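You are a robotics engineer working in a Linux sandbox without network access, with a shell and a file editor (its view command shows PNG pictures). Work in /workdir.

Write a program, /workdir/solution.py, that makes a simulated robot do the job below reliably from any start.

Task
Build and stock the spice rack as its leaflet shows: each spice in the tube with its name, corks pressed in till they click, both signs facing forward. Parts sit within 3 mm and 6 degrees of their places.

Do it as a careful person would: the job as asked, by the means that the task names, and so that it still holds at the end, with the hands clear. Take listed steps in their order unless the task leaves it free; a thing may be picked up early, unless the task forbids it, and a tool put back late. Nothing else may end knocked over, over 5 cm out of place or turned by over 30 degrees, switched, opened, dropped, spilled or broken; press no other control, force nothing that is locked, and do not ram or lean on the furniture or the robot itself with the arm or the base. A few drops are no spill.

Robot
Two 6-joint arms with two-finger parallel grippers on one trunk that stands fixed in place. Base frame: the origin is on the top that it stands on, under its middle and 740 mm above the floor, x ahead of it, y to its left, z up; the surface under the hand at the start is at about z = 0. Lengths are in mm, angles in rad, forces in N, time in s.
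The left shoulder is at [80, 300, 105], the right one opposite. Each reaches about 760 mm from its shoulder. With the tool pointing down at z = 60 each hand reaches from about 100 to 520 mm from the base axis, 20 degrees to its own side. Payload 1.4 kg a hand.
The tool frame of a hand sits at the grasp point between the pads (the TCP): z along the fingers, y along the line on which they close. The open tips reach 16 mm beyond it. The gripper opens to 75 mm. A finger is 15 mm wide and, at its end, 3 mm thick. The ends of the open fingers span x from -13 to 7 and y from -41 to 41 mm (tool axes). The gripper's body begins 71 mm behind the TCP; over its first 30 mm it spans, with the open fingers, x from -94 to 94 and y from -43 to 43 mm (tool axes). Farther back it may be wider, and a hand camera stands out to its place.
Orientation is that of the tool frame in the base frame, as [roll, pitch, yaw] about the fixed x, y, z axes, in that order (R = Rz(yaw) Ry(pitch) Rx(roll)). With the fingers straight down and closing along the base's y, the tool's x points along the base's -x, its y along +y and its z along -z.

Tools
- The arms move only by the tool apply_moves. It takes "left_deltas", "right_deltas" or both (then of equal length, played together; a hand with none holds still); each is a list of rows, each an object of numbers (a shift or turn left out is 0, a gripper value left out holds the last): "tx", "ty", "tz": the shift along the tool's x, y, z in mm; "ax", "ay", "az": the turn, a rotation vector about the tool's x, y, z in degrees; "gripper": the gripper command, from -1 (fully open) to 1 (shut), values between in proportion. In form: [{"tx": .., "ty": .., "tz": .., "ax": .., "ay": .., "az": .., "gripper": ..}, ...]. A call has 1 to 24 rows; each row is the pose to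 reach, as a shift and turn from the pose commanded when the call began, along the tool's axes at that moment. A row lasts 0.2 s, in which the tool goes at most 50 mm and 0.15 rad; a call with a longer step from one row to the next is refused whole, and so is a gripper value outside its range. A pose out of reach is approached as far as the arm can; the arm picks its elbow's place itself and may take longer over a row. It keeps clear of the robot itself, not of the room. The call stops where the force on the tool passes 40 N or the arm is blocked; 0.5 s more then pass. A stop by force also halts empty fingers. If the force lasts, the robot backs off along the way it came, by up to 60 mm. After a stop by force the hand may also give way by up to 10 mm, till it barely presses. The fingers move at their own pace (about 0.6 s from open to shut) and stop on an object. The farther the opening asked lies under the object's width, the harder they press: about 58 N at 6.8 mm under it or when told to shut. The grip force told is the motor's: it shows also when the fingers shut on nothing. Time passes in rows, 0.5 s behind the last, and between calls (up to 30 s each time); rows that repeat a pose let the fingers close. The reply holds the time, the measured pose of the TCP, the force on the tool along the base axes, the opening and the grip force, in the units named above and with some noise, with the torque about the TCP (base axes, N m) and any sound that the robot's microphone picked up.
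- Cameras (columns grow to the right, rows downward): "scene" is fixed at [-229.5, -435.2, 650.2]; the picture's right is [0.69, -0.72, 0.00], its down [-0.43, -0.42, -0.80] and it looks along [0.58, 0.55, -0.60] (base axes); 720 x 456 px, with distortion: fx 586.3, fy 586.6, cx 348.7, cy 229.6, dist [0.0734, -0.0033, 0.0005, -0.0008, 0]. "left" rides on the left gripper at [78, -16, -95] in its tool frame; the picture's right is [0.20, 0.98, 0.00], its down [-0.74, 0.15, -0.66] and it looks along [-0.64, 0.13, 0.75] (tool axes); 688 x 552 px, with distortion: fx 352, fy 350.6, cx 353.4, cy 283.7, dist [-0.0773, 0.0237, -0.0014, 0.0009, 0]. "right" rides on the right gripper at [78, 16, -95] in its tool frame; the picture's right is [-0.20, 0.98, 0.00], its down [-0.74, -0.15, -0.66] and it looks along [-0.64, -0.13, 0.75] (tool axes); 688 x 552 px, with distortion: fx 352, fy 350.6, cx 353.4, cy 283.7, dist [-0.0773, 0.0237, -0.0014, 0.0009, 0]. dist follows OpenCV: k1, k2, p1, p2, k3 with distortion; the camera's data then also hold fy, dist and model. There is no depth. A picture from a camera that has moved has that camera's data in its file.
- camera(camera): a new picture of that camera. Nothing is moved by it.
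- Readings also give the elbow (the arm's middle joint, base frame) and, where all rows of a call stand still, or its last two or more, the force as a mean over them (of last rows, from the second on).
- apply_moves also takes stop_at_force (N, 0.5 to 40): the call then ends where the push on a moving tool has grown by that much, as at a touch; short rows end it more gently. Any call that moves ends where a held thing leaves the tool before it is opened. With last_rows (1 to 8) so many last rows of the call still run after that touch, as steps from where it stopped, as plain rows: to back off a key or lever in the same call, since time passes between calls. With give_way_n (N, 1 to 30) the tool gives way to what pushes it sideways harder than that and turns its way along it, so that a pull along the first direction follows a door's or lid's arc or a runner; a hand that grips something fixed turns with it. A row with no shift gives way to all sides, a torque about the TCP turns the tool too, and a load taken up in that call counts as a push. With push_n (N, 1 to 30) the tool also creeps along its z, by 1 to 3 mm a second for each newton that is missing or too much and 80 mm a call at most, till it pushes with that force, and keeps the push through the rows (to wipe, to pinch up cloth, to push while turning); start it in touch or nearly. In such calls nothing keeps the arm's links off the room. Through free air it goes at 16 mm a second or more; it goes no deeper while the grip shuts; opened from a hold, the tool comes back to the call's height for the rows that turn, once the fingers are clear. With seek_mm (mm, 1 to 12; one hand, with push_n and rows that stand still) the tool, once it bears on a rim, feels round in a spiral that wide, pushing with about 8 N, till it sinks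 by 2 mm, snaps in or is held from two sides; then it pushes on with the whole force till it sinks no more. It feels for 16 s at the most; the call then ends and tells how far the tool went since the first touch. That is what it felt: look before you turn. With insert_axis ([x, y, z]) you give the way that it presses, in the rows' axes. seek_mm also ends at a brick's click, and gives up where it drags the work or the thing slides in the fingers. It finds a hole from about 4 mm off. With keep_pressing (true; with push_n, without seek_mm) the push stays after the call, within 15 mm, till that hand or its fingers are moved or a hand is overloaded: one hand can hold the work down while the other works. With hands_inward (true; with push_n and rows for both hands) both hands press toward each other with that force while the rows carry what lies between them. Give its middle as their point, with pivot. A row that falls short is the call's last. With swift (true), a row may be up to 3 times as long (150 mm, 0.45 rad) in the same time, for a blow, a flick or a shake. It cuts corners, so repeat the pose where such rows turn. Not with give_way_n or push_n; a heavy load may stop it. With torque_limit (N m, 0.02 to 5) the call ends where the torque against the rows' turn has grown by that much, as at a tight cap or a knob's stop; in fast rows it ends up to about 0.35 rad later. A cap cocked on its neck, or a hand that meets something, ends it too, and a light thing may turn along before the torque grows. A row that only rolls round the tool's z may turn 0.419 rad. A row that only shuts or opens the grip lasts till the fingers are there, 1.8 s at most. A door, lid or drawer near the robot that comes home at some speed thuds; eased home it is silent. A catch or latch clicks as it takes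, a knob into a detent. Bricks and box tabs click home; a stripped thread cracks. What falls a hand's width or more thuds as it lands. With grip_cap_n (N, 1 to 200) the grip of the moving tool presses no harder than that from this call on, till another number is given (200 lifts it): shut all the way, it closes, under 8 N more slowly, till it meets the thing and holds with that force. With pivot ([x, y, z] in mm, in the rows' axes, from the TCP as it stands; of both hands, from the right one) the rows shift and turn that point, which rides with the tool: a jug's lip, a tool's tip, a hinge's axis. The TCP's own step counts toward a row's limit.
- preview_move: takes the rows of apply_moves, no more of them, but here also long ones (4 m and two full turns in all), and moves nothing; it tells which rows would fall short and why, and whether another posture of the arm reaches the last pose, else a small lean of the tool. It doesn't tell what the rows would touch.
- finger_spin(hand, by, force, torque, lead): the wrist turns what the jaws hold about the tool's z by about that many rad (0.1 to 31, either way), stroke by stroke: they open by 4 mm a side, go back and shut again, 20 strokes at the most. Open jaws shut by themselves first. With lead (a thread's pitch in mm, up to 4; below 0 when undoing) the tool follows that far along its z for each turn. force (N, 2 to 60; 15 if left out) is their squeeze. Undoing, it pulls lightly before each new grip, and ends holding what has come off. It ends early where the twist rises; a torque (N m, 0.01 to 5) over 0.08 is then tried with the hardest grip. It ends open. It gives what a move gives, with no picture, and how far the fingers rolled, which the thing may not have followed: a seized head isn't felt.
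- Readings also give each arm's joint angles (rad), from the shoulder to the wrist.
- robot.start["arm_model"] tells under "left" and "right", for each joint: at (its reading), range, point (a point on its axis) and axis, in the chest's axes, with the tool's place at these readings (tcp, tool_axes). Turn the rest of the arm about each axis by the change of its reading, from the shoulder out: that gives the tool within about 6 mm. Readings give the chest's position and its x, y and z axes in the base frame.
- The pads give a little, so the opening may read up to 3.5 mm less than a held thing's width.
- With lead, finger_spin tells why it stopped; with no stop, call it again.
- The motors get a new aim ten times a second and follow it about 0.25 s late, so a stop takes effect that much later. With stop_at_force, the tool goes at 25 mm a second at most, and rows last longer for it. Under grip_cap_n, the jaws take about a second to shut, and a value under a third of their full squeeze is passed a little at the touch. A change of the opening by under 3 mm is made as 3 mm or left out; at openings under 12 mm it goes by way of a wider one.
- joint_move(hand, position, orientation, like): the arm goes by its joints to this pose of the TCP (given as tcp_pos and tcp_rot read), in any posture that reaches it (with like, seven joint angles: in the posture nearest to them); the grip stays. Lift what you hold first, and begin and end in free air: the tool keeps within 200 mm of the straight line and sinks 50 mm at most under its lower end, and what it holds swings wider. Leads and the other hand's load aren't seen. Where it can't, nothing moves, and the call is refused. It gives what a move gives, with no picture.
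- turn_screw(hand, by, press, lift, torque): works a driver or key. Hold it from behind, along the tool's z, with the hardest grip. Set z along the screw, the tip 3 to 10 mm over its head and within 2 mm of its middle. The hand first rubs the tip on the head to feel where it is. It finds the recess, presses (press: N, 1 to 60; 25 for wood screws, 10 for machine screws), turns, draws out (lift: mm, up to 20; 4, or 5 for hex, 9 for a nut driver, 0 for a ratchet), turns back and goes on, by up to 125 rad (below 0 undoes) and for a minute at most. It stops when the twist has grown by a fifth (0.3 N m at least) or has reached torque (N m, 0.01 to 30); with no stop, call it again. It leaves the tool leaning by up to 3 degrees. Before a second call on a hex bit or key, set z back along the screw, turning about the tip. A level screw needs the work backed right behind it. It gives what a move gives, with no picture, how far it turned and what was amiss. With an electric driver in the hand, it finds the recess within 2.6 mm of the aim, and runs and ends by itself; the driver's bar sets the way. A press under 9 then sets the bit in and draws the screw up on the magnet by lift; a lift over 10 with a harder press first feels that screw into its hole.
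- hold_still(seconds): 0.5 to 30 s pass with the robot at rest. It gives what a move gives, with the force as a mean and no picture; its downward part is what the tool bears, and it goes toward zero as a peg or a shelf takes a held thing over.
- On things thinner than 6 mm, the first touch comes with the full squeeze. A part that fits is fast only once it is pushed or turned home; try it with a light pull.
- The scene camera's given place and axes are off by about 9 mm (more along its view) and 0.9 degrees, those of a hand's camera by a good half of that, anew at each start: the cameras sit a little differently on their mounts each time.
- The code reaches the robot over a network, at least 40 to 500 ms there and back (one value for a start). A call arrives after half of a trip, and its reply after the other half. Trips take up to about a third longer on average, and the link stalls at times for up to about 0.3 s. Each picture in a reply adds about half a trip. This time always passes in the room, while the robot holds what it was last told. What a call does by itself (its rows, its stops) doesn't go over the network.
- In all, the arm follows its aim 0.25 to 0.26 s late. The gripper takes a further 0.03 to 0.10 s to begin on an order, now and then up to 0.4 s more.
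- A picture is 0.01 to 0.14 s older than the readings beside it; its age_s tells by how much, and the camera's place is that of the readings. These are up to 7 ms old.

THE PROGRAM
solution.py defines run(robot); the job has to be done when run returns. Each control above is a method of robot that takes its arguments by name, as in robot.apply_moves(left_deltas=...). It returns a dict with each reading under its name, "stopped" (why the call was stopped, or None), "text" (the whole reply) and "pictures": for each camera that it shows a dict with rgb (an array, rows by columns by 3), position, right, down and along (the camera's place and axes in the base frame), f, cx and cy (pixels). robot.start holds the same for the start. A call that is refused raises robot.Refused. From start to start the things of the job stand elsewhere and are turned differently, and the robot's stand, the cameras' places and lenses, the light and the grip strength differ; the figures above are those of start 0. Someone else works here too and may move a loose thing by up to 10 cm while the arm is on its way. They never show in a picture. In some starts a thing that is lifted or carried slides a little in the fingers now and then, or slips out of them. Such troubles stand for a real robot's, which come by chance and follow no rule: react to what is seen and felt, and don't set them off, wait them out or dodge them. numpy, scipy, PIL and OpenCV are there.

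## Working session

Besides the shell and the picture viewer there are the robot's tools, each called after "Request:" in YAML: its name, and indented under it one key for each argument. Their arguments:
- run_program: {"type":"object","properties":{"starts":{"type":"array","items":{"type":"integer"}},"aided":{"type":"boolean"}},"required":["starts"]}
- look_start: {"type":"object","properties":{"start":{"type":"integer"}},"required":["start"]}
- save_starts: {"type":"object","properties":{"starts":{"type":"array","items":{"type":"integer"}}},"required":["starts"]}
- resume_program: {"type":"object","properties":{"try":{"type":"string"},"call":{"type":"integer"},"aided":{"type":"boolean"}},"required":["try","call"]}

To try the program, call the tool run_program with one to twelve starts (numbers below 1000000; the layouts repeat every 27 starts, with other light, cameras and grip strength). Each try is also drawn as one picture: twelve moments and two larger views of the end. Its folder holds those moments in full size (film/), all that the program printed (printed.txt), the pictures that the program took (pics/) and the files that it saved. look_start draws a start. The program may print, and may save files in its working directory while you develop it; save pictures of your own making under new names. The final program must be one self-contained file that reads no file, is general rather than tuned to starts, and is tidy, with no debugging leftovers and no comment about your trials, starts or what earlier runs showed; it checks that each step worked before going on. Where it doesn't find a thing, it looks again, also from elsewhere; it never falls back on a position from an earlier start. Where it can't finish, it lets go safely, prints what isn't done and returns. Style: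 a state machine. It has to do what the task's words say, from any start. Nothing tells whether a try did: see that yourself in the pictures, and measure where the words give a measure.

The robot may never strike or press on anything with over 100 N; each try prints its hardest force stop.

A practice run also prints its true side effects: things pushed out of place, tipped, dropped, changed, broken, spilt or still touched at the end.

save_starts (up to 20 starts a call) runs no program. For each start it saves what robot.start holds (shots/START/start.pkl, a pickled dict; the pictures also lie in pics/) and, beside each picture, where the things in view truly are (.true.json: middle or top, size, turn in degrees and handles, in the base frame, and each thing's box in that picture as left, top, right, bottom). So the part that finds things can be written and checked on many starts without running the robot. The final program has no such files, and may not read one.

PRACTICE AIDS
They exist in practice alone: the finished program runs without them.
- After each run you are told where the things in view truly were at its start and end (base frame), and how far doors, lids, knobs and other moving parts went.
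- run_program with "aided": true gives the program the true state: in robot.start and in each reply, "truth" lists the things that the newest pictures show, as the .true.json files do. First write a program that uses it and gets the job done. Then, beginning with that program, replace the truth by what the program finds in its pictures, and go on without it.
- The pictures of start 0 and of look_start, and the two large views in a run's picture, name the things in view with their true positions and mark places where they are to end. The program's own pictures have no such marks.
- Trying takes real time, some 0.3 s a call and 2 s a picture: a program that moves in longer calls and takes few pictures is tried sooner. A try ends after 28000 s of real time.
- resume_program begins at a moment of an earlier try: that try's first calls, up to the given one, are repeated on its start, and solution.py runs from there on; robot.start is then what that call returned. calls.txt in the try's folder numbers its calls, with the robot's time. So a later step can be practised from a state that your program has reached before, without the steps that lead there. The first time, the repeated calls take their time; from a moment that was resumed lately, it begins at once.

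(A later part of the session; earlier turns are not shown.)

View /workdir/view/g0.png

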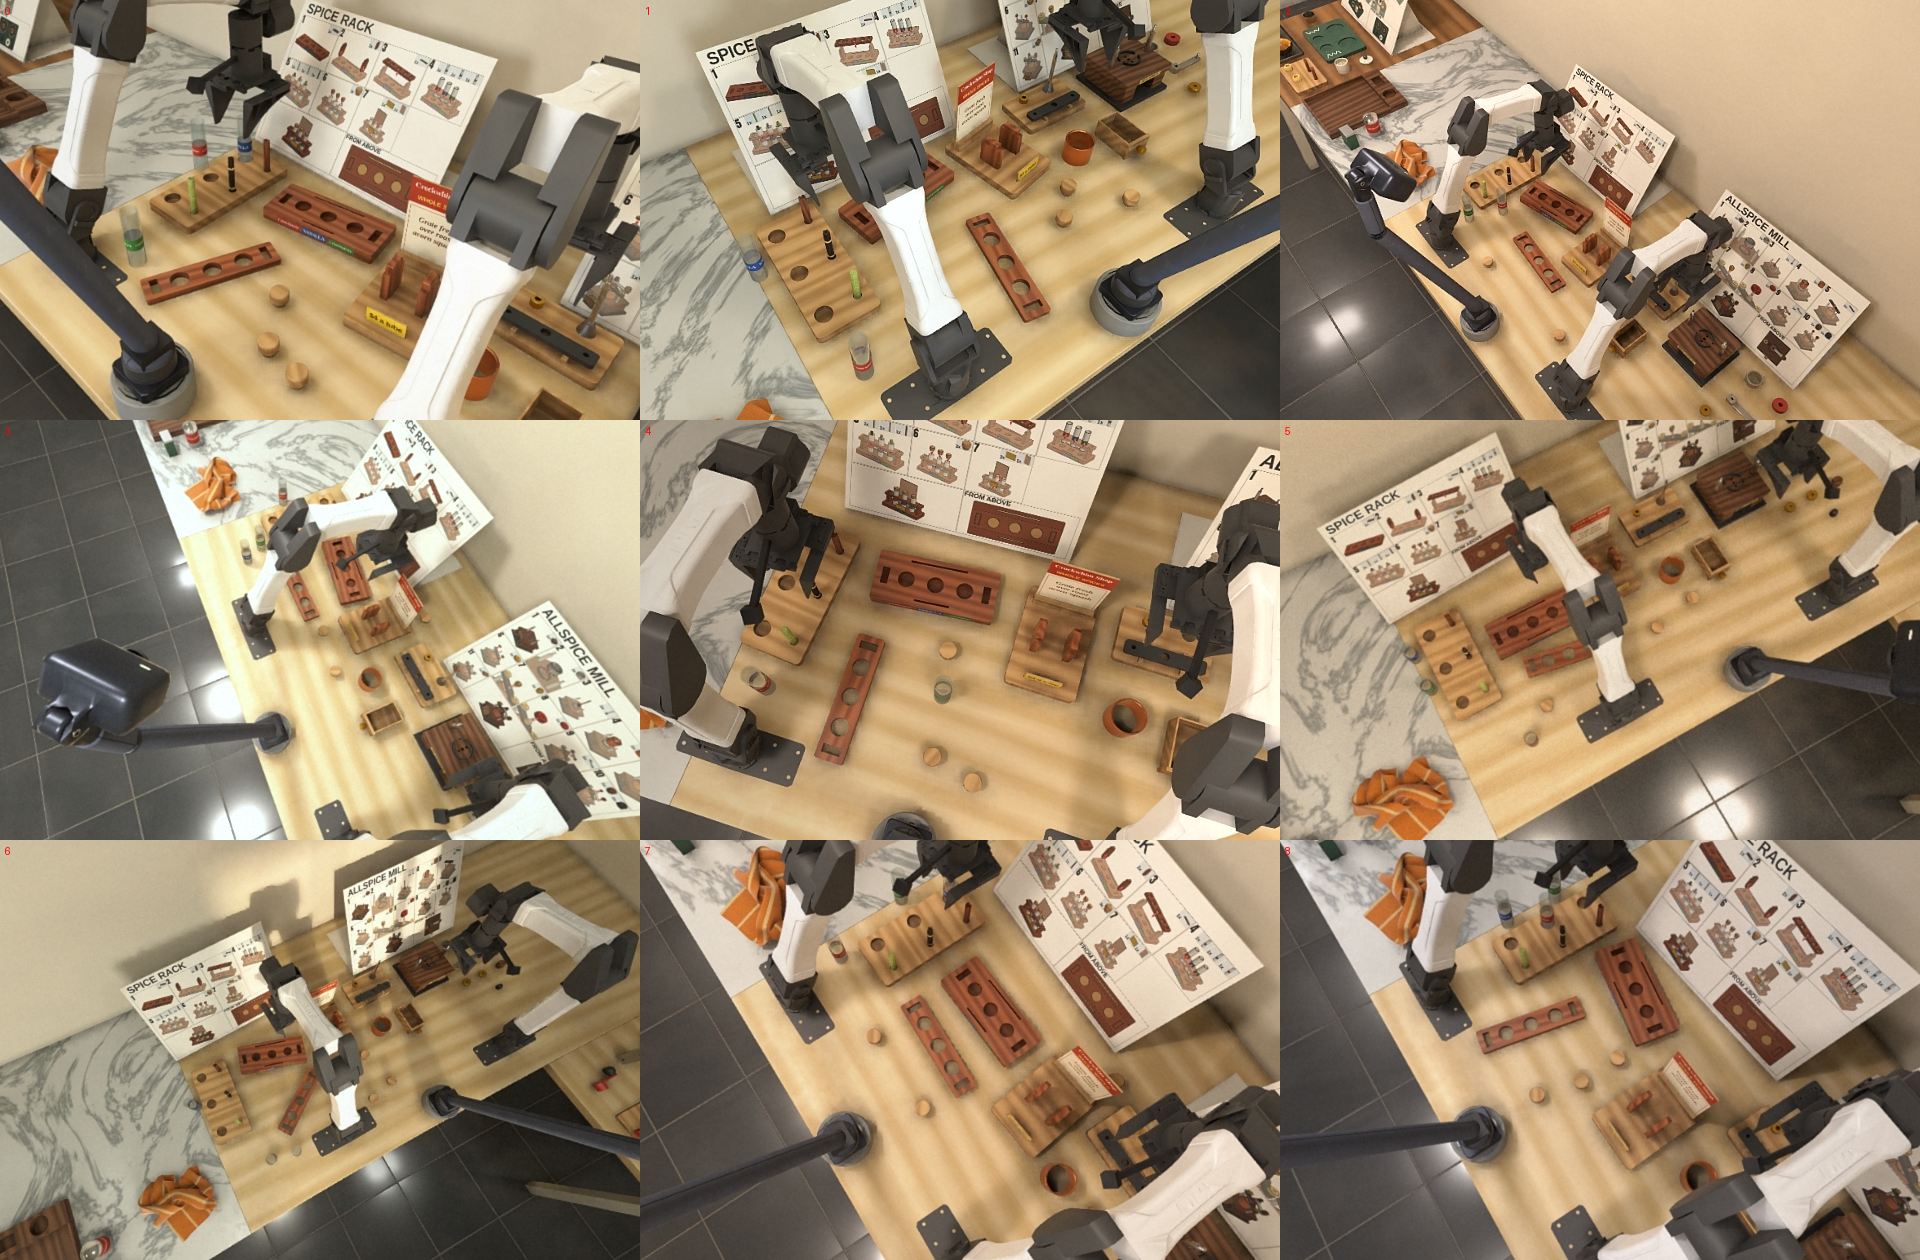

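View /workdir/view/g1.png

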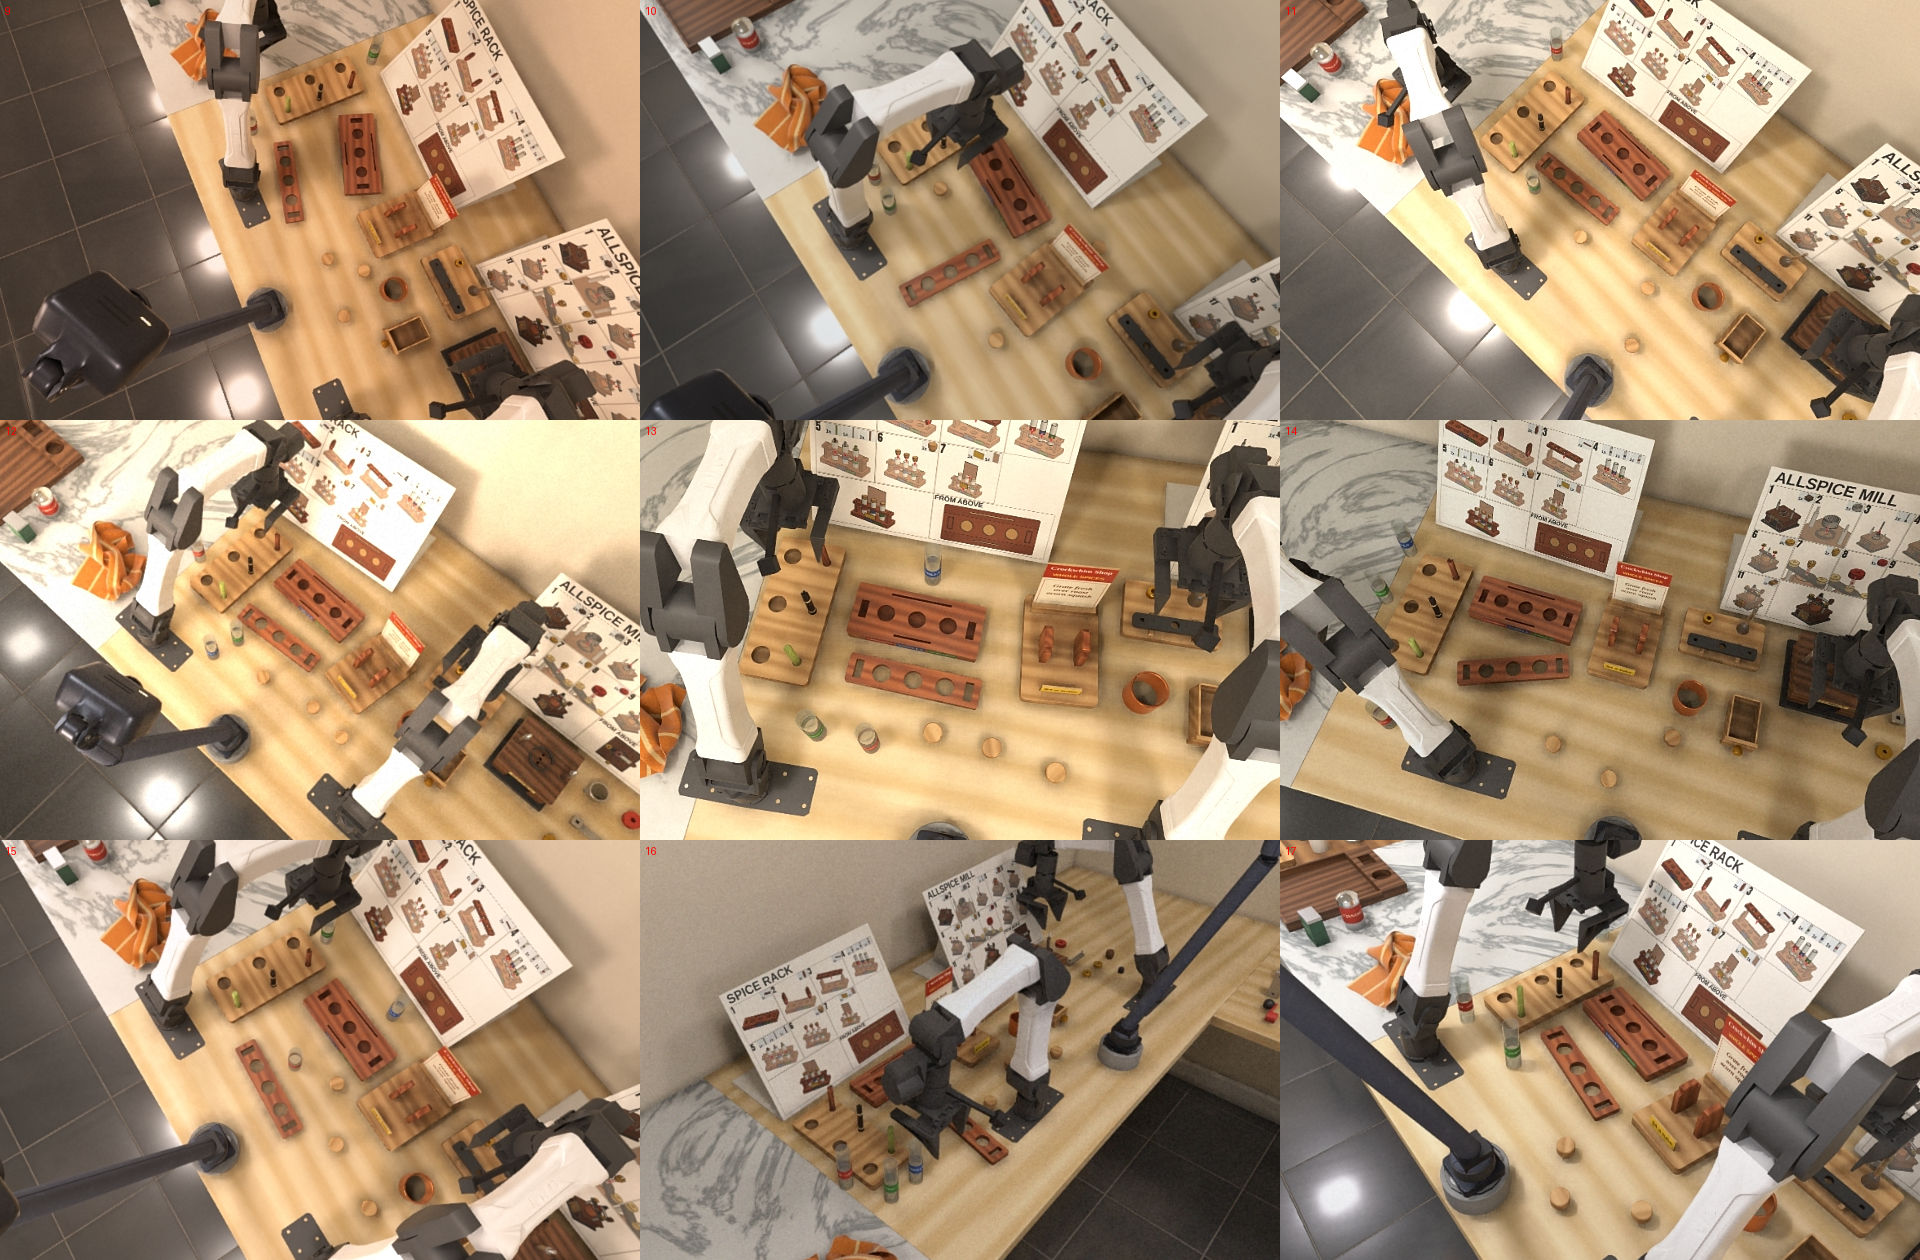

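View /workdir/view/g2.png

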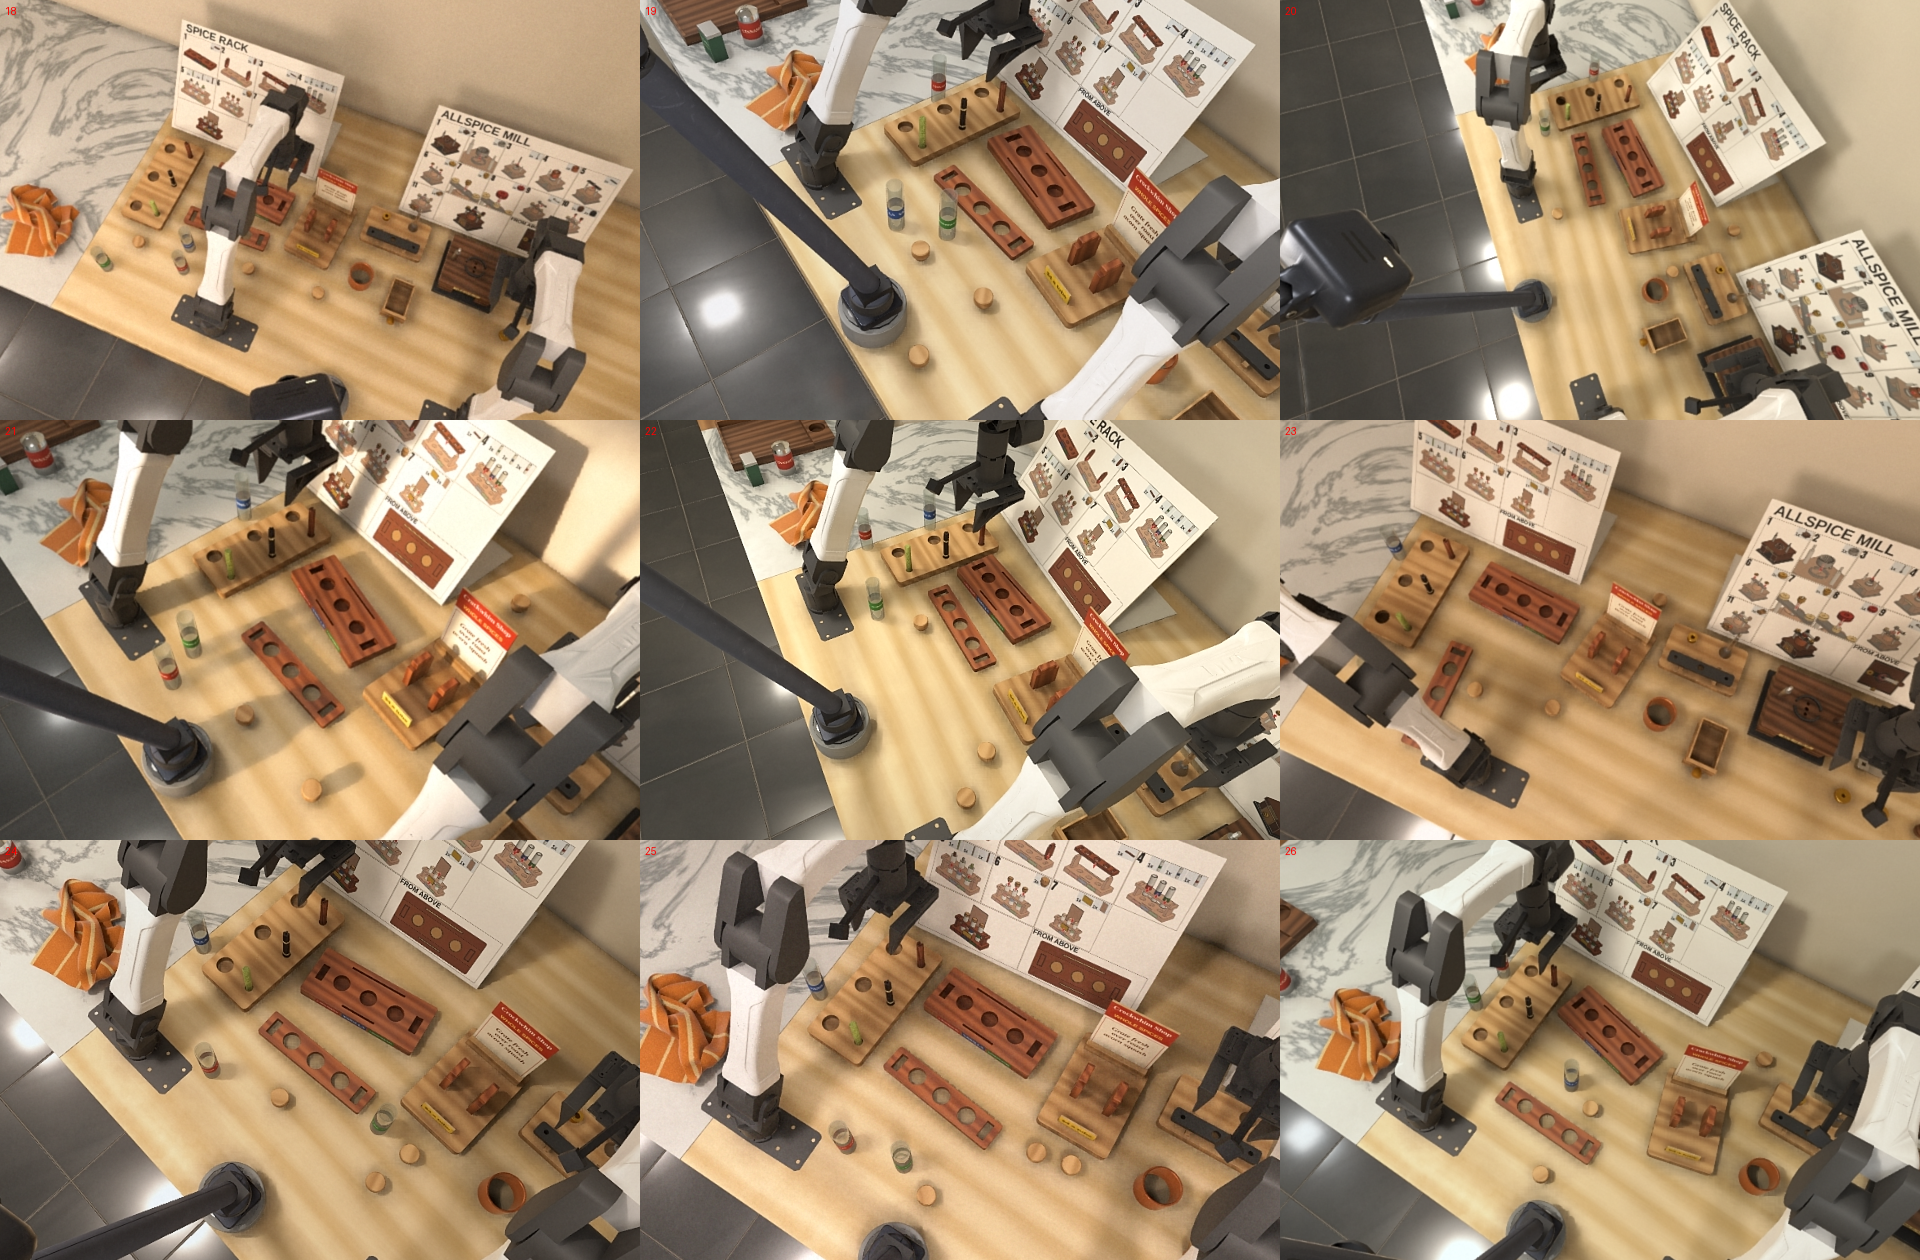

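Request:
look_start:
  start: 19

```text
t: 0.0
left_tcp_pos: [397.4, 296.4, 111.5]
left_tcp_rot: [-3.138, -0.023, 3.141]
left_force: [0.1, -0.2, -0.6]
left_wrist_torque: [0.0, -0.01, 0.0]
left_finger_gap: 74.9
left_gripper_force: 0.1
left_joint angles: [0.007, 0.45, 0.0, 1.33, 1.384, 1.567, 0.007]
left_elbow: [195.0, 299.0, 343.2]
right_tcp_pos: [394.9, -296.6, 120.3]
right_tcp_rot: [3.137, -0.045, -3.14]
right_force: [0.0, 0.5, 0.1]
right_wrist_torque: [0.02, 0.02, 0.04]
right_finger_gap: 74.9
right_gripper_force: 0.2
right_joint angles: [0.007, 0.464, 0.0, 1.279, 1.445, 1.564, 0.005]
right_elbow: [198.2, -298.7, 340.9]
chest position: [0.0, -0.0, 105.0]
chest axes: [[1.0, 0.0, 0.0], [0.0, 1.0, 0.0], [0.0, 0.0, 1.0]]
pictures: runs/003_start19/pics/000_scene.png, runs/003_start19/pics/000_right.png, runs/003_start19/pics/000_left.png
```

View /workdir/runs/003_start19/pics/000_scene.png

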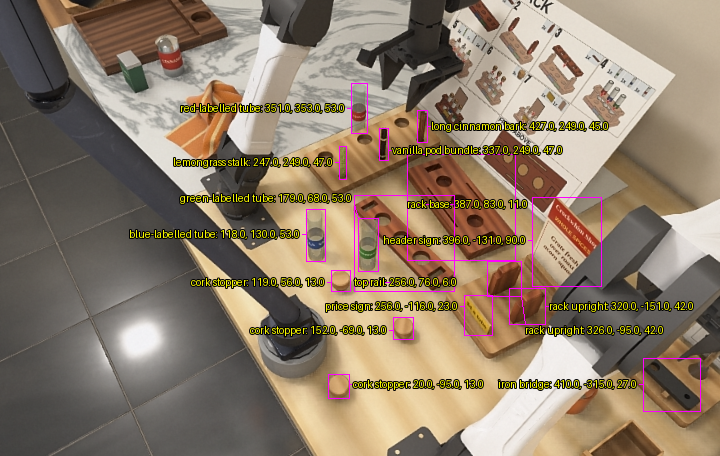

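```bash
cd /workdir; ls runs runs/*; python3 -c "
import pickle, json, numpy as np
for i in range(27):
    s=pickle.load(open(f'shots/{i}/start.pkl','rb'))
    p=s['pictures']['scene']; l=s['pictures']['left']; r=s['pictures']['right']
    print(i, p['position'], p['f'], p['rgb'].shape[:2], l['f'], l['rgb'].shape[:2], l['dist'][:2], s['left_tcp_pos'], np.round(s['left_tcp_rot'],1), s['right_tcp_pos'], s['chest position'])
"
```

```text
runs:
003_start19

runs/003_start19:
pics
0 [-229.5 -435.2  650.2] 586.3 (456, 720) 352.0 (552, 688) [-0.0773  0.0237] [396.8, 296.3, 115.7] [-3.1 -0.  -3.1] [398.5, -296.6, 123.3] [0.0, -0.1, 105.0]
1 [-173.   508.5  815.5] 556.6 (456, 720) 352.0 (552, 688) [-0.0773  0.0237] [397.9, 296.6, 103.7] [-3.1 -0.   3.1] [397.3, -296.8, 118.1] [0.1, -0.1, 105.0]
2 [-309.5 -750.3 1457.3] 609.9 (456, 720) 352.0 (552, 688) [-0.0773  0.0237] [397.8, 296.4, 110.3] [-3.1 -0.  -3.1] [397.4, -296.8, 118.5] [0.1, -0.1, 104.8]
3 [   9.9 -121.6 1049.2] 386.0 (456, 720) 352.0 (552, 688) [-0.0773  0.0237] [398.1, 297.3, 120.1] [-3.1 -0.  -3.1] [306.8, -297.0, 124.8] [-0.0, -0.0, 105.0]
4 [ 70.  -10.4 975.6] 580.0 (456, 720) 352.0 (552, 688) [-0.0773  0.0237] [305.6, 296.4, 129.6] [-3.1 -0.   3.1] [396.7, -297.0, 122.3] [-0.1, -0.1, 105.0]
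5 [ -68.3  489.9 1404.8] 609.9 (456, 720) 352.0 (552, 688) [-0.0773  0.0237] [397.3, 297.2, 116.4] [-3.1 -0.   3.1] [305.6, -297.1, 123.9] [0.1, -0.0, 105.1]
6 [  92.1  473.7 1075. ] 334.6 (456, 720) 352.0 (552, 688) [-0.0773  0.0237] [395.5, 296.3, 116.1] [-3.1 -0.   3.1] [305.8, -297.4, 123.8] [0.1, 0.1, 105.1]
7 [144.5 -88.3 981.2] 497.5 (456, 720) 352.0 (552, 688) [-0.0773  0.0237] [397.5, 296.3, 109.6] [-3.1 -0.  -3.1] [397.8, -296.3, 117.6] [0.1, -0.0, 105.1]
8 [  81.  -185.7  963.4] 502.5 (456, 720) 352.0 (552, 688) [-0.0773  0.0237] [397.5, 296.6, 110.5] [-3.1 -0.   3.1] [397.7, -296.8, 118.2] [0.2, 0.0, 105.3]
9 [  25.3  -39.5 1105.9] 444.7 (456, 720) 352.0 (552, 688) [-0.0773  0.0237] [188.1, 628.4, 107.9] [ 3.1  0.  -3.1] [304.9, -297.8, 125.3] [-0.0, -0.1, 104.9]
10 [  37.4  -54.1 1094.8] 530.4 (456, 720) 352.0 (552, 688) [-0.0773  0.0237] [305.9, 296.8, 126.5] [-3.1 -0.  -3.1] [398.2, -296.3, 122.4] [0.1, 0.2, 105.1]
11 [  42.4   79.  1096.8] 511.0 (456, 720) 352.0 (552, 688) [-0.0773  0.0237] [188.2, 628.6, 115.3] [ 3.1  0.  -3.1] [306.8, -297.5, 124.1] [0.1, 0.1, 105.1]
12 [-117.3 -242.9 1330.1] 609.9 (456, 720) 352.0 (552, 688) [-0.0773  0.0237] [397.1, 296.1, 110.2] [-3.1 -0.   3.1] [396.6, -296.8, 118.9] [0.2, -0.2, 104.9]
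13 [ -8.9   4.5 968.7] 609.9 (456, 720) 352.0 (552, 688) [-0.0773  0.0237] [397.7, 296.6, 110.8] [-3.1 -0.   3.1] [395.8, -297.2, 119.6] [-0.0, -0.0, 105.0]
14 [ -75.6   59.9 1022.3] 564.9 (456, 720) 352.0 (552, 688) [-0.0773  0.0237] [187.3, 627.1, 114.6] [ 3.1 -0.  -3.1] [306.4, -296.9, 124.0] [0.0, 0.1, 104.8]
15 [  97.  -110.3 1025.7] 492.1 (456, 720) 352.0 (552, 688) [-0.0773  0.0237] [398.2, 296.6, 108.8] [-3.1 -0.   3.1] [397.6, -296.2, 117.5] [-0.2, 0.1, 105.1]
16 [-402.4 1165.4  982. ] 609.9 (456, 720) 352.0 (552, 688) [-0.0773  0.0237] [67.3, 571.1, 121.6] [ 3.1 -0.  -3.1] [397.4, -296.7, 119.1] [-0.0, -0.0, 105.0]
17 [-161.9 -422.7  786.7] 571.5 (456, 720) 352.0 (552, 688) [-0.0773  0.0237] [395.5, 297.2, 110.4] [-3.1 -0.  -3.1] [396.8, -296.2, 118.3] [-0.1, -0.0, 105.0]
18 [-197.6   -4.6 1411. ] 609.9 (456, 720) 352.0 (552, 688) [-0.0773  0.0237] [397.8, 296.3, 122.5] [-3.1 -0.  -3.1] [306.4, -297.3, 123.9] [-0.0, 0.2, 104.9]
19 [-181.  -419.1  841.4] 607.7 (456, 720) 352.0 (552, 688) [-0.0773  0.0237] [397.4, 296.4, 111.5] [-3.1 -0.   3.1] [394.9, -296.6, 120.3] [0.0, -0.0, 105.0]
20 [  58.  -119.  1055.4] 409.6 (456, 720) 352.0 (552, 688) [-0.0773  0.0237] [158.9, 541.9, 125.0] [ 3.1 -0.  -3.1] [306.4, -300.0, 124.0] [0.1, -0.1, 105.2]
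21 [ -56.6 -335.6  825.9] 558.1 (456, 720) 352.0 (552, 688) [-0.0773  0.0237] [397.7, 296.2, 109.9] [-3.1 -0.  -3.1] [397.3, -296.3, 118.3] [0.0, -0.0, 105.0]
22 [ -17.  -414.9  814.4] 493.8 (456, 720) 352.0 (552, 688) [-0.0773  0.0237] [397.1, 296.7, 110.2] [-3.1 -0.   3.1] [397.6, -297.1, 118.3] [-0.0, 0.1, 105.1]
23 [  -1.5   89.7 1097.4] 557.7 (456, 720) 352.0 (552, 688) [-0.0773  0.0237] [83.7, 642.9, 115.9] [-3.1 -0.  -3.1] [306.2, -296.8, 124.3] [-0.0, 0.1, 104.9]
24 [   7.5 -127.1  965.7] 609.9 (456, 720) 352.0 (552, 688) [-0.0773  0.0237] [397.4, 296.3, 110.2] [-3.1 -0.  -3.1] [397.5, -296.8, 118.3] [-0.0, 0.1, 105.0]
25 [-11.2 -84.9 951.2] 595.2 (456, 720) 352.0 (552, 688) [-0.0773  0.0237] [398.4, 296.8, 104.3] [-3.1 -0.  -3.1] [396.9, -296.7, 119.0] [-0.1, 0.1, 104.9]
26 [-33.  -92.  953.4] 522.6 (456, 720) 352.0 (552, 688) [-0.0773  0.0237] [396.5, 296.4, 109.8] [-3.1 -0.  -3.1] [397.9, -296.7, 118.1] [-0.0, -0.1, 105.1]
```

```bash
cd /workdir; mkdir -p src; cat > tools/kin0.py <<'EOF'
import pickle, numpy as np
from scipy.spatial.transform import Rotation as Ro
np.set_printoptions(precision=3,suppress=True,linewidth=150)
def zero(m):
    pts=np.array(m['point']);ax=np.array(m['axis']);q=np.array(m['at']);tcp=np.array(m['tcp']);R=np.array(m['tool_axes']).T
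    tgt=np.array([0,0,0,0,0,np.pi/2,0])
    for i in [6,5,4,3,1,0]:
        r=Ro.from_rotvec(ax[i]/np.linalg.norm(ax[i])*(tgt[i]-q[i])).as_matrix();p=pts[i].copy()
        for j in range(i+1,7):
            pts[j]=r@(pts[j]-p)+p;ax[j]=r@ax[j]
        tcp=r@(tcp-p)+p;R=r@R
    return pts,ax,tcp,R
for st in [0,9]:
  s=pickle.load(open(f'shots/{st}/start.pkl','rb'))
  for h in ['left','right']:
    p,a,t,R=zero(s['arm_model'][h]);print(st,h);print(np.c_[p,a][[0,1,3,4,5,6]]);print(t,R.ravel())
EOF
python3 tools/kin0.py
```

```text
0 left
[[ 60.    300.    -40.9     0.      0.     -1.   ]
 [ 80.001 299.943   0.      0.      1.      0.   ]
 [ 79.98  299.974 264.053   0.      1.      0.   ]
 [ 20.059 299.991 509.131   0.      1.      0.   ]
 [-19.383 300.062 583.078  -1.      0.      0.   ]
 [ 20.165 300.016 618.375  -0.      0.     -1.   ]]
[ 64.086 300.036 749.431] [ 1.  0.  0.  0.  1. -0. -0.  0.  1.]
0 right
[[  60.    -300.     -40.9      0.       0.       1.   ]
 [  80.    -300.022    0.       0.       1.       0.   ]
 [  80.035 -299.924  264.012    0.       1.      -0.   ]
 [  20.016 -299.957  508.99     0.       1.       0.   ]
 [ -19.428 -299.99   582.94     1.      -0.       0.   ]
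 [  20.086 -300.018  618.206   -0.      -0.       1.   ]]
[  63.994 -299.968  749.264] [ 1. -0. -0. -0.  1. -0.  0.  0.  1.]
9 left
[[ 60.    300.    -40.9     0.      0.     -1.   ]
 [ 80.041 299.947   0.      0.      1.      0.   ]
 [ 80.035 299.939 263.997   0.      1.     -0.   ]
 [ 20.006 299.92  508.92    0.      1.      0.   ]
 [-19.576 299.96  582.859  -1.     -0.     -0.   ]
 [ 19.961 300.026 618.232   0.     -0.     -1.   ]]
[ 63.881 300.053 749.239] [ 1. -0. -0.  0.  1.  0.  0. -0.  1.]
9 right
[[  60.    -300.     -40.9      0.       0.       1.   ]
 [  80.001 -299.95     0.       0.       1.       0.   ]
 [  79.982 -300.024  264.048    0.       1.       0.   ]
 [  19.946 -299.984  509.033    0.       1.      -0.   ]
 [ -19.59  -299.957  583.032    1.      -0.       0.   ]
 [  19.916 -300.023  618.377   -0.      -0.       1.   ]]
[  63.882 -300.033  749.39 ] [ 1.  0. -0. -0.  1. -0.  0.  0.  1.]
```

```bash
cd /workdir; cat > src/kin.py <<'EOF'
import math
import numpy as np
from scipy.spatial.transform import Rotation


def rot_x(a):
    c, s = math.cos(a), math.sin(a)
    return np.array([[1, 0, 0], [0, c, -s], [0, s, c]])


def rot_y(a):
    c, s = math.cos(a), math.sin(a)
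    return np.array([[c, 0, s], [0, 1, 0], [-s, 0, c]])


def rot_z(a):
    c, s = math.cos(a), math.sin(a)
    return np.array([[c, -s, 0], [s, c, 0], [0, 0, 1]])


def pose(R=None, p=None):
    T = np.eye(4)
    if R is not None:
        T[:3, :3] = R
    if p is not None:
        T[:3, 3] = p
    return T


SIDE = {"left": 1.0, "right": -1.0}
LOW = np.array([-2.58, -1.535, 0.035, -1.535, -1.535, -2.059])
HIGH = np.array([2.58, 2.059, 3.054, 1.535, 1.535, 2.059])
FORE = math.hypot(60, 245)
FORE_BEND = math.atan2(60, 245)


def angles_of(hand, q):
    s = -SIDE[hand]
    return np.array([s * q[0], q[1], q[3], q[4], s * (q[5] - math.pi / 2), s * q[6]])


def reading_of(hand, a):
    s = -SIDE[hand]
    return [s * a[0], a[1], 0.0, a[2], a[3], s * a[4] + math.pi / 2, s * a[5]]


def links(hand, a):
    T1 = pose(rot_z(a[0]), [60, 300 * SIDE[hand], 105])
    T2 = T1 @ pose(rot_y(a[1]), [20, 0, 0])
    T3 = T2 @ pose(rot_y(a[2]), [0, 0, 264])
    T4 = T3 @ pose(rot_y(a[3]), [-60, 0, 245])
    T5 = T4 @ pose(rot_x(a[4]), [0, 0, 74])
    T6 = T5 @ pose(rot_z(a[5]))
    return [T1, T2, T3, T4, T5, T6, T6 @ pose(None, [44, 0, 166.3])]


def forward(hand, a):
    return links(hand, a)[-1]


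def inverse(hand, T):
    R = T[:3, :3]
    w = T[:3, 3] - R @ [44, 0, 166.3] - [60, 300 * SIDE[hand], 105]
    a1 = math.atan2(w[1], w[0])
    M = rot_z(-a1) @ R
    a5 = -math.asin(max(-1, min(1, M[1, 2])))
    a6 = math.atan2(M[1, 0], M[1, 1])
    pitch = math.atan2(M[0, 2], M[2, 2]) % (2 * math.pi)
    r = math.hypot(w[0], w[1]) - 20 - 74 * math.sin(pitch)
    z = w[2] - 74 * math.cos(pitch)
    c = (r * r + z * z - 264 ** 2 - FORE ** 2) / (2 * 264 * FORE)
    if abs(c) > 1:
        return None
    bend = math.acos(c)
    a2 = math.atan2(r, z) - math.atan2(FORE * math.sin(bend), 264 + FORE * c)
    a3 = bend + FORE_BEND
    return np.array([a1, a2, a3, pitch - a2 - a3, a5, a6])


def tool_rotation(heading, tilt):
    """Fingers down, leaning out by tilt along heading; the camera trails behind."""
    return rot_z(heading) @ rot_y(math.pi - tilt)
EOF
python3 - <<'EOF'
import sys; sys.path.insert(0,'src')
from kin import *
import pickle
s=pickle.load(open('shots/9/start.pkl','rb'))
for h in SIDE:
    a=angles_of(h,s['arm_model'][h]['at']);T=forward(h,a);print(T[:3,3],s[h+'_tcp_pos'],inverse(h,T)-a)
for roll in [0,90]:
  print('roll',roll,' r:',list(range(60,700,50)))
  for z in [10,50,100,130,160,190,220,260,300,350]:
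    row=[]
    for r in range(60,700,50):
        ok=[]
        for t in range(-40,91,2):
            R=tool_rotation(0,math.radians(t))@rot_z(math.radians(roll))
            a=inverse('left',pose(R,[60+r,300,z]))
            if a is not None and (a>LOW+.04).all() and (a<HIGH-.04).all() and a[2]>0.6: ok.append(t)
        row.append('%3d..%2d'%(min(ok),max(ok)) if ok else '   -   ')
    print('%3d'%z,' '.join(row))
EOF
```

```text
[188.14466389 628.53560822 107.86597147] [188.1, 628.4, 107.9] [0.00000000e+00 1.11022302e-16 0.00000000e+00 0.00000000e+00
 6.07153217e-18 0.00000000e+00]
[ 304.85674768 -297.54311211  125.27060771] [304.9, -297.8, 125.3] [ 9.54097912e-18 -3.46944695e-16  4.44089210e-16 -2.22044605e-16
 -4.33680869e-19  9.54097912e-18]
roll 0  r: [60, 110, 160, 210, 260, 310, 360, 410, 460, 510, 560, 610, 660]
 10 -40..28 -40..38 -40..48 -40..50 -34..56 -26..66 -18..76 -10..80   0..84  12..88  24..90  36..90  48..90
 50 -40..34 -40..44 -40..54 -34..62 -26..64 -20..72 -12..84  -4..86   4..88  16..90  26..90  38..90  50..90
100 -16..34 -26..50 -24..60 -20..72 -16..76 -10..80  -4..90   2..90  10..90  20..90  32..90  42..90  54..90
130  18..34  -6..54 -12..64 -10..76  -8..82  -4..86   0..90   6..90  14..90  24..90  34..90  46..90  56..90
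160  34..34  10..54   0..68  -2..80   0..90   2..90   6..90  12..90  18..90  28..90  38..90  48..90  60..90
190    -     22..54  10..74   6..84   6..90   8..90  12..90  16..90  22..90  32..90  42..90  52..90  62..90
220    -     30..54  20..78  16..90  14..90  14..90  18..90  22..90  28..90  38..90  46..90  56..90  66..90
260    -     40..54  30..82  26..90  22..90  24..90  24..90  28..90  36..90  44..90  52..90  62..90  72..90
300    -     48..54  40..82  34..90  32..90  32..90  32..90  36..90  44..90  52..90  60..90  68..90  78..90
350    -       -     50..82  44..90  42..90  42..90  42..90  48..90  54..90  60..90  68..90  76..90  86..90
roll 90  r: [60, 110, 160, 210, 260, 310, 360, 410, 460, 510, 560, 610, 660]
 10 -40..48 -40..90 -40..90 -40..40 -36..48 -28..58 -22..70 -14..74  -8..78   2..84  14..90  26..90  38..90
 50 -40..22 -40..90 -38..90 -32..52 -28..56 -22..64 -16..76 -10..80  -4..84   6..88  16..90  28..90  40..90
100    -    -12..90 -18..90 -18..66 -16..66 -12..72  -8..84  -4..86   2..90  10..90  22..90  32..90  44..90
130    -      4..34  -6..78  -8..74  -8..72  -6..78  -4..90   2..90   6..90  14..90  24..90  36..90  46..90
160    -       -      4..74   0..78  -2..80   0..84   2..90   6..90  12..90  18..90  28..90  38..90  50..90
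190    -       -     14..70   8..82   6..86   6..90   8..90  10..90  16..90  22..90  32..90  42..90  54..90
220    -       -     24..68  16..88  12..90  12..90  14..90  16..90  20..90  28..90  36..90  46..90  58..90
260    -       -     34..64  26..90  22..90  20..90  20..90  22..90  26..90  34..90  42..90  52..90  62..90
300    -       -     50..54  34..90  30..90  28..90  28..90  30..90  34..90  42..90  50..90  58..90  68..90
350    -       -       -     44..90  38..90  36..90  36..90  38..90  44..90  50..90  58..90  66..90  78..90
```

```bash
cd /workdir; cat > src/probe_head.py <<'EOF'

import pickle, time
LOG = []
def keep(tag, r):
    LOG.append((tag, r))
    return r
def rpy(R):
    return [float(v) for v in Rotation.from_matrix(R).as_euler('xyz')]
def jm(robot, hand, T):
    a = inverse(hand, T)
    t = time.time()
    try:
        r = robot.joint_move(hand=hand, position=[float(v) for v in T[:3, 3]], orientation=rpy(T[:3, :3]), like=[float(v) for v in reading_of(hand, a)])
    except robot.Refused as e:
        print('refused', e); return None
    print('jm %.1fs' % (time.time() - t), 't', r['t'], np.round(T[:3, 3], 1), np.round(np.array(r[hand + '_tcp_pos']) - T[:3, 3], 1), np.round(np.degrees(angles_of(hand, r[hand + '_joint angles']) - a), 1), r[hand+'_force'], r['stopped'])
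    return keep('jm', r)
def cam(robot, c):
    t = time.time()
    r = robot.camera(camera=c)
    print('cam %.1fs' % (time.time() - t), r.get('t'))
    return keep('cam', r)
def polar(hand, az, r, z, tilt, roll=0, side=0):
    az = math.radians(az)
    R = tool_rotation(az, math.radians(tilt)) @ rot_x(math.radians(side)) @ rot_z(math.radians(roll))
    return pose(R, [60 + r * math.cos(az), 300 * SIDE[hand] + r * math.sin(az), z])
EOF
cat > src/p1.py <<'EOF'
def run(robot):
    keep('start', robot.start)
    t=time.time()
    r = robot.apply_moves(left_deltas=[{'tz': -20}, {'tz': -40}], right_deltas=[{'tz': -20}, {'tz': -40}])
    print(time.time()-t, r['text'], r.keys(), r['pictures'].keys())
    keep('mv', r)
    jm(robot, 'right', polar('right', -30, 240, 260, 35))
    jm(robot, 'left', polar('left', 0, 240, 230, 22))
    for az in [60, 30, 0, -25, -50, -75]:
        jm(robot, 'left', polar('left', az, 190, 210, 18)); r = cam(robot, 'left')
    print(r['text'], r.keys())
    for p in [(-55, 330, 200, 18), (-40, 300, 160, 8), (-35, 330, 110, 5), (-52, 400, 160, 16), (-55, 280, 100, 0), (-65, 330, 90, 0), (-50, 280, 200, 16), (-15, 260, 170, 8)]:
        jm(robot, 'left', polar('left', *p)); cam(robot, 'left')
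    jm(robot, 'left', polar('left', 0, 240, 230, 22))
    jm(robot, 'left', polar('left', 70, 240, 230, 22))
    cam(robot, 'scene')
    for az in [20, 45, 70]:
        jm(robot, 'right', polar('right', az, 190, 210, 18)); r = cam(robot, 'right')
    for p in [(45, 220, 140, 4), (35, 200, 130, 0)]:
        jm(robot, 'right', polar('right', *p)); cam(robot, 'right')
    pickle.dump(LOG, open('log.pkl', 'wb'))
EOF
cat src/kin.py src/probe_head.py src/p1.py > solution.py
```

```text
(no output)
```

Request:
run_program:
  starts: [0]
  aided: true

```text
start 0: the program ran to its end; ended at 43 s after 44 calls; force stops 0; side effects: none; picture: runs/004_start0/film.png
truly, at the start (base frame, mm): rack base middle [405.0, 62.0, 11.0], turned -81.0 degrees; top rail middle [188.0, 114.0, 6.0], turned 159.0 degrees; rack upright middle [339.0, -115.0, 42.0], turned -82.0 degrees; rack upright middle [346.0, -171.0, 42.0], turned -82.0 degrees; red-labelled tube middle [369.0, 361.0, 53.0], turned 61.0 degrees; long cinnamon bark middle [436.0, 243.0, 45.0], turned -89.0 degrees; blue-labelled tube middle [435.0, 303.0, 58.0], turned -89.0 degrees; vanilla pod bundle middle [346.0, 242.0, 47.0], turned -89.0 degrees; green-labelled tube middle [124.0, 221.0, 53.0], turned -127.0 degrees; lemongrass stalk middle [256.0, 241.0, 47.0], turned -89.0 degrees; header sign middle [416.0, -133.0, 90.0], turned -82.0 degrees; price sign middle [276.0, -152.0, 23.0], turned -82.0 degrees; cork stopper middle [218.0, -3.0, 13.0], turned -83.0 degrees; cork stopper middle [133.0, -118.0, 13.0], turned -126.0 degrees; cork stopper middle [144.0, -56.0, 13.0], turned -90.0 degrees; iron bridge middle [410.0, -315.0, 27.0], turned -90.0 degrees
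truly, at the end (base frame, mm): rack base middle [405.0, 62.0, 11.0], turned -81.0 degrees; top rail middle [188.0, 114.0, 6.0], turned 159.0 degrees; rack upright middle [339.0, -115.0, 42.0], turned -82.0 degrees; rack upright middle [346.0, -171.0, 42.0], turned -82.0 degrees; red-labelled tube middle [369.0, 361.0, 53.0], turned 61.0 degrees; long cinnamon bark middle [436.0, 243.0, 45.0], turned -89.0 degrees; blue-labelled tube middle [435.0, 303.0, 58.0], turned -89.0 degrees; vanilla pod bundle middle [346.0, 242.0, 47.0], turned -89.0 degrees; green-labelled tube middle [124.0, 221.0, 53.0], turned -127.0 degrees; lemongrass stalk middle [256.0, 241.0, 47.0], turned -89.0 degrees; header sign middle [416.0, -133.0, 90.0], turned -82.0 degrees; price sign middle [276.0, -152.0, 23.0], turned -82.0 degrees; cork stopper middle [218.0, -3.0, 13.0], turned -83.0 degrees; cork stopper middle [133.0, -118.0, 13.0], turned -126.0 degrees; cork stopper middle [144.0, -56.0, 13.0], turned -90.0 degrees; copper hopper middle [292.0, -275.0, 23.0], turned -90.0 degrees
  0.2 -0.2 -0.4 -0.7 -0.5] [2.7, 2.0, 4.2] None
cam 1.0s None
jm 0.6s t 7.8 [224.5 395.  210. ] [2.2 1.1 0.2] [ 0.1  0.2 -0.1 -0.4  0.2  0.3] [0.4, 2.0, -0.7] None
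cam 0.7s None
jm 0.5s t 9.6 [250. 300. 210.] [1.6 0.2 0.3] [ 0.4  0.1 -0.1 -0.3  0.6  0.7] [1.2, 1.4, 1.4] None
cam 0.7s None
jm 0.4s t 11.4 [232.2 219.7 210. ] [ 0.4 -0.4  0.6] [-0.1 -0.1 -0.  -0.1 -0.   0.3] [0.8, 1.8, -0.6] None
cam 0.9s None
jm 0.4s t 13.2 [182.1 154.5 210. ] [-0.3 -1.  -0.7] [-0.1  0.   0.2 -0.2  0.2  0.3] [-0.7, 2.5, -4.1] None
cam 0.7s None
jm 0.5s t 15.1 [109.2 116.5 210. ] [ 0.   1.  -0.7] [ 0.2 -0.1  0.3  0.   0.2  0.2] [1.7, 3.6, -5.9] None
cam 0.8s None
taken dict_keys(['stopped', 'text', 'taken', 'truth', 'pictures'])
jm 0.5s t 16.9 [249.3  29.7 200. ] [ 0.2  0.4 -1.8] [ 0.1 -0.1  0.5 -0.4 -0.  -0.1] [-4.1, 4.0, -5.9] None
cam 0.9s None
jm 0.5s t 18.6 [289.8 107.2 160. ] [ 2.1 -0.9  1. ] [ 0.  -0.2 -0.  -0.5 -0.2 -0.1] [4.8, -5.6, 4.3] None
cam 0.9s None
jm 0.5s t 20.2 [330.3 110.7 110. ] [-0.1 -0.3  0.3] [-0.1 -0.1  0.  -0.  -0.1  0. ] [0.9, -2.5, 3.1] None
cam 0.7s None
jm 0.5s t 22.0 [306.3 -15.2 160. ] [-0.4 -0.1  0. ] [-0.  -0.1  0.1 -0.   0.2 -0. ] [-5.9, 7.0, -6.0] None
cam 1.1s None
jm 0.5s t 23.9 [220.6  70.6 100. ] [ 1.  -0.7  0.1] [ 0.2  0.1 -0.4 -0.1  0.2  0.2] [3.9, -3.7, 2.6] None
cam 0.9s None
jm 0.4s t 25.6 [199.5   0.9  90. ] [0.3 0.2 0.1] [ 0.2 -0.3  0.4 -0.5  0.2  0.1] [-3.2, 8.1, -3.3] None
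cam 0.7s None
jm 0.5s t 27.4 [240.   85.5 200. ] [ 0.6 -1.5  4.8] [-0.1 -0.7 -0.3 -0.6  0.1  0.2] [0.3, -1.1, 3.0] None
cam 0.8s None
jm 0.7s t 29.3 [311.1 232.7 170. ] [2.6 0.2 0.8] [-0.1 -0.  -0.2 -0.4 -0.5 -0.2] [1.7, -1.4, -0.8] None
cam 0.7s None
jm 0.5s t 31.0 [300. 300. 230.] [ 1.4  0.2 -0.5] [-0.1 -0.1  0.2 -0.5 -0.2 -0.1] [-3.6, 2.0, -4.5] None
jm 0.6s t 32.9 [142.1 525.5 230. ] [-0.2  0.2  0.3] [-0.1 -0.1  0.1 -0.1 -0.2 -0.1] [1.8, 0.2, 0.2] None
cam 0.9s None
jm 0.8s t 35.0 [ 238.5 -235.   210. ] [1.8 0.  0.6] [-0.2 -0.1 -0.  -0.4  0.1  0.4] [0.4, 2.2, 3.0] None
cam 0.7s None
jm 0.5s t 36.8 [ 194.4 -165.6  210. ] [1.6 0.8 0.8] [-0.3  0.1 -0.2 -0.3  0.   0.6] [2.1, -0.7, 0.2] None
cam 0.7s None
jm 0.5s t 38.6 [ 125.  -121.5  210. ] [1.5 2.7 1.7] [-0.2  0.4 -0.5 -0.2  0.   0.2] [1.3, 1.3, 1.6] None
cam 1.2s None
jm 0.5s t 40.4 [ 215.6 -144.4  140. ] [0.9 0.9 1. ] [-0.  -0.1 -0.1 -0.2 -0.2 -0.6] [-0.1, -0.9, -0.7] None
cam 0.8s None
jm 0.5s t 42.0 [ 223.8 -185.3  130. ] [1.  0.3 0.5] [ 0.   0.2 -0.3  0.   0.  -0.4] [-1.9, 0.3, -1.6] None
cam 0.6s None
```

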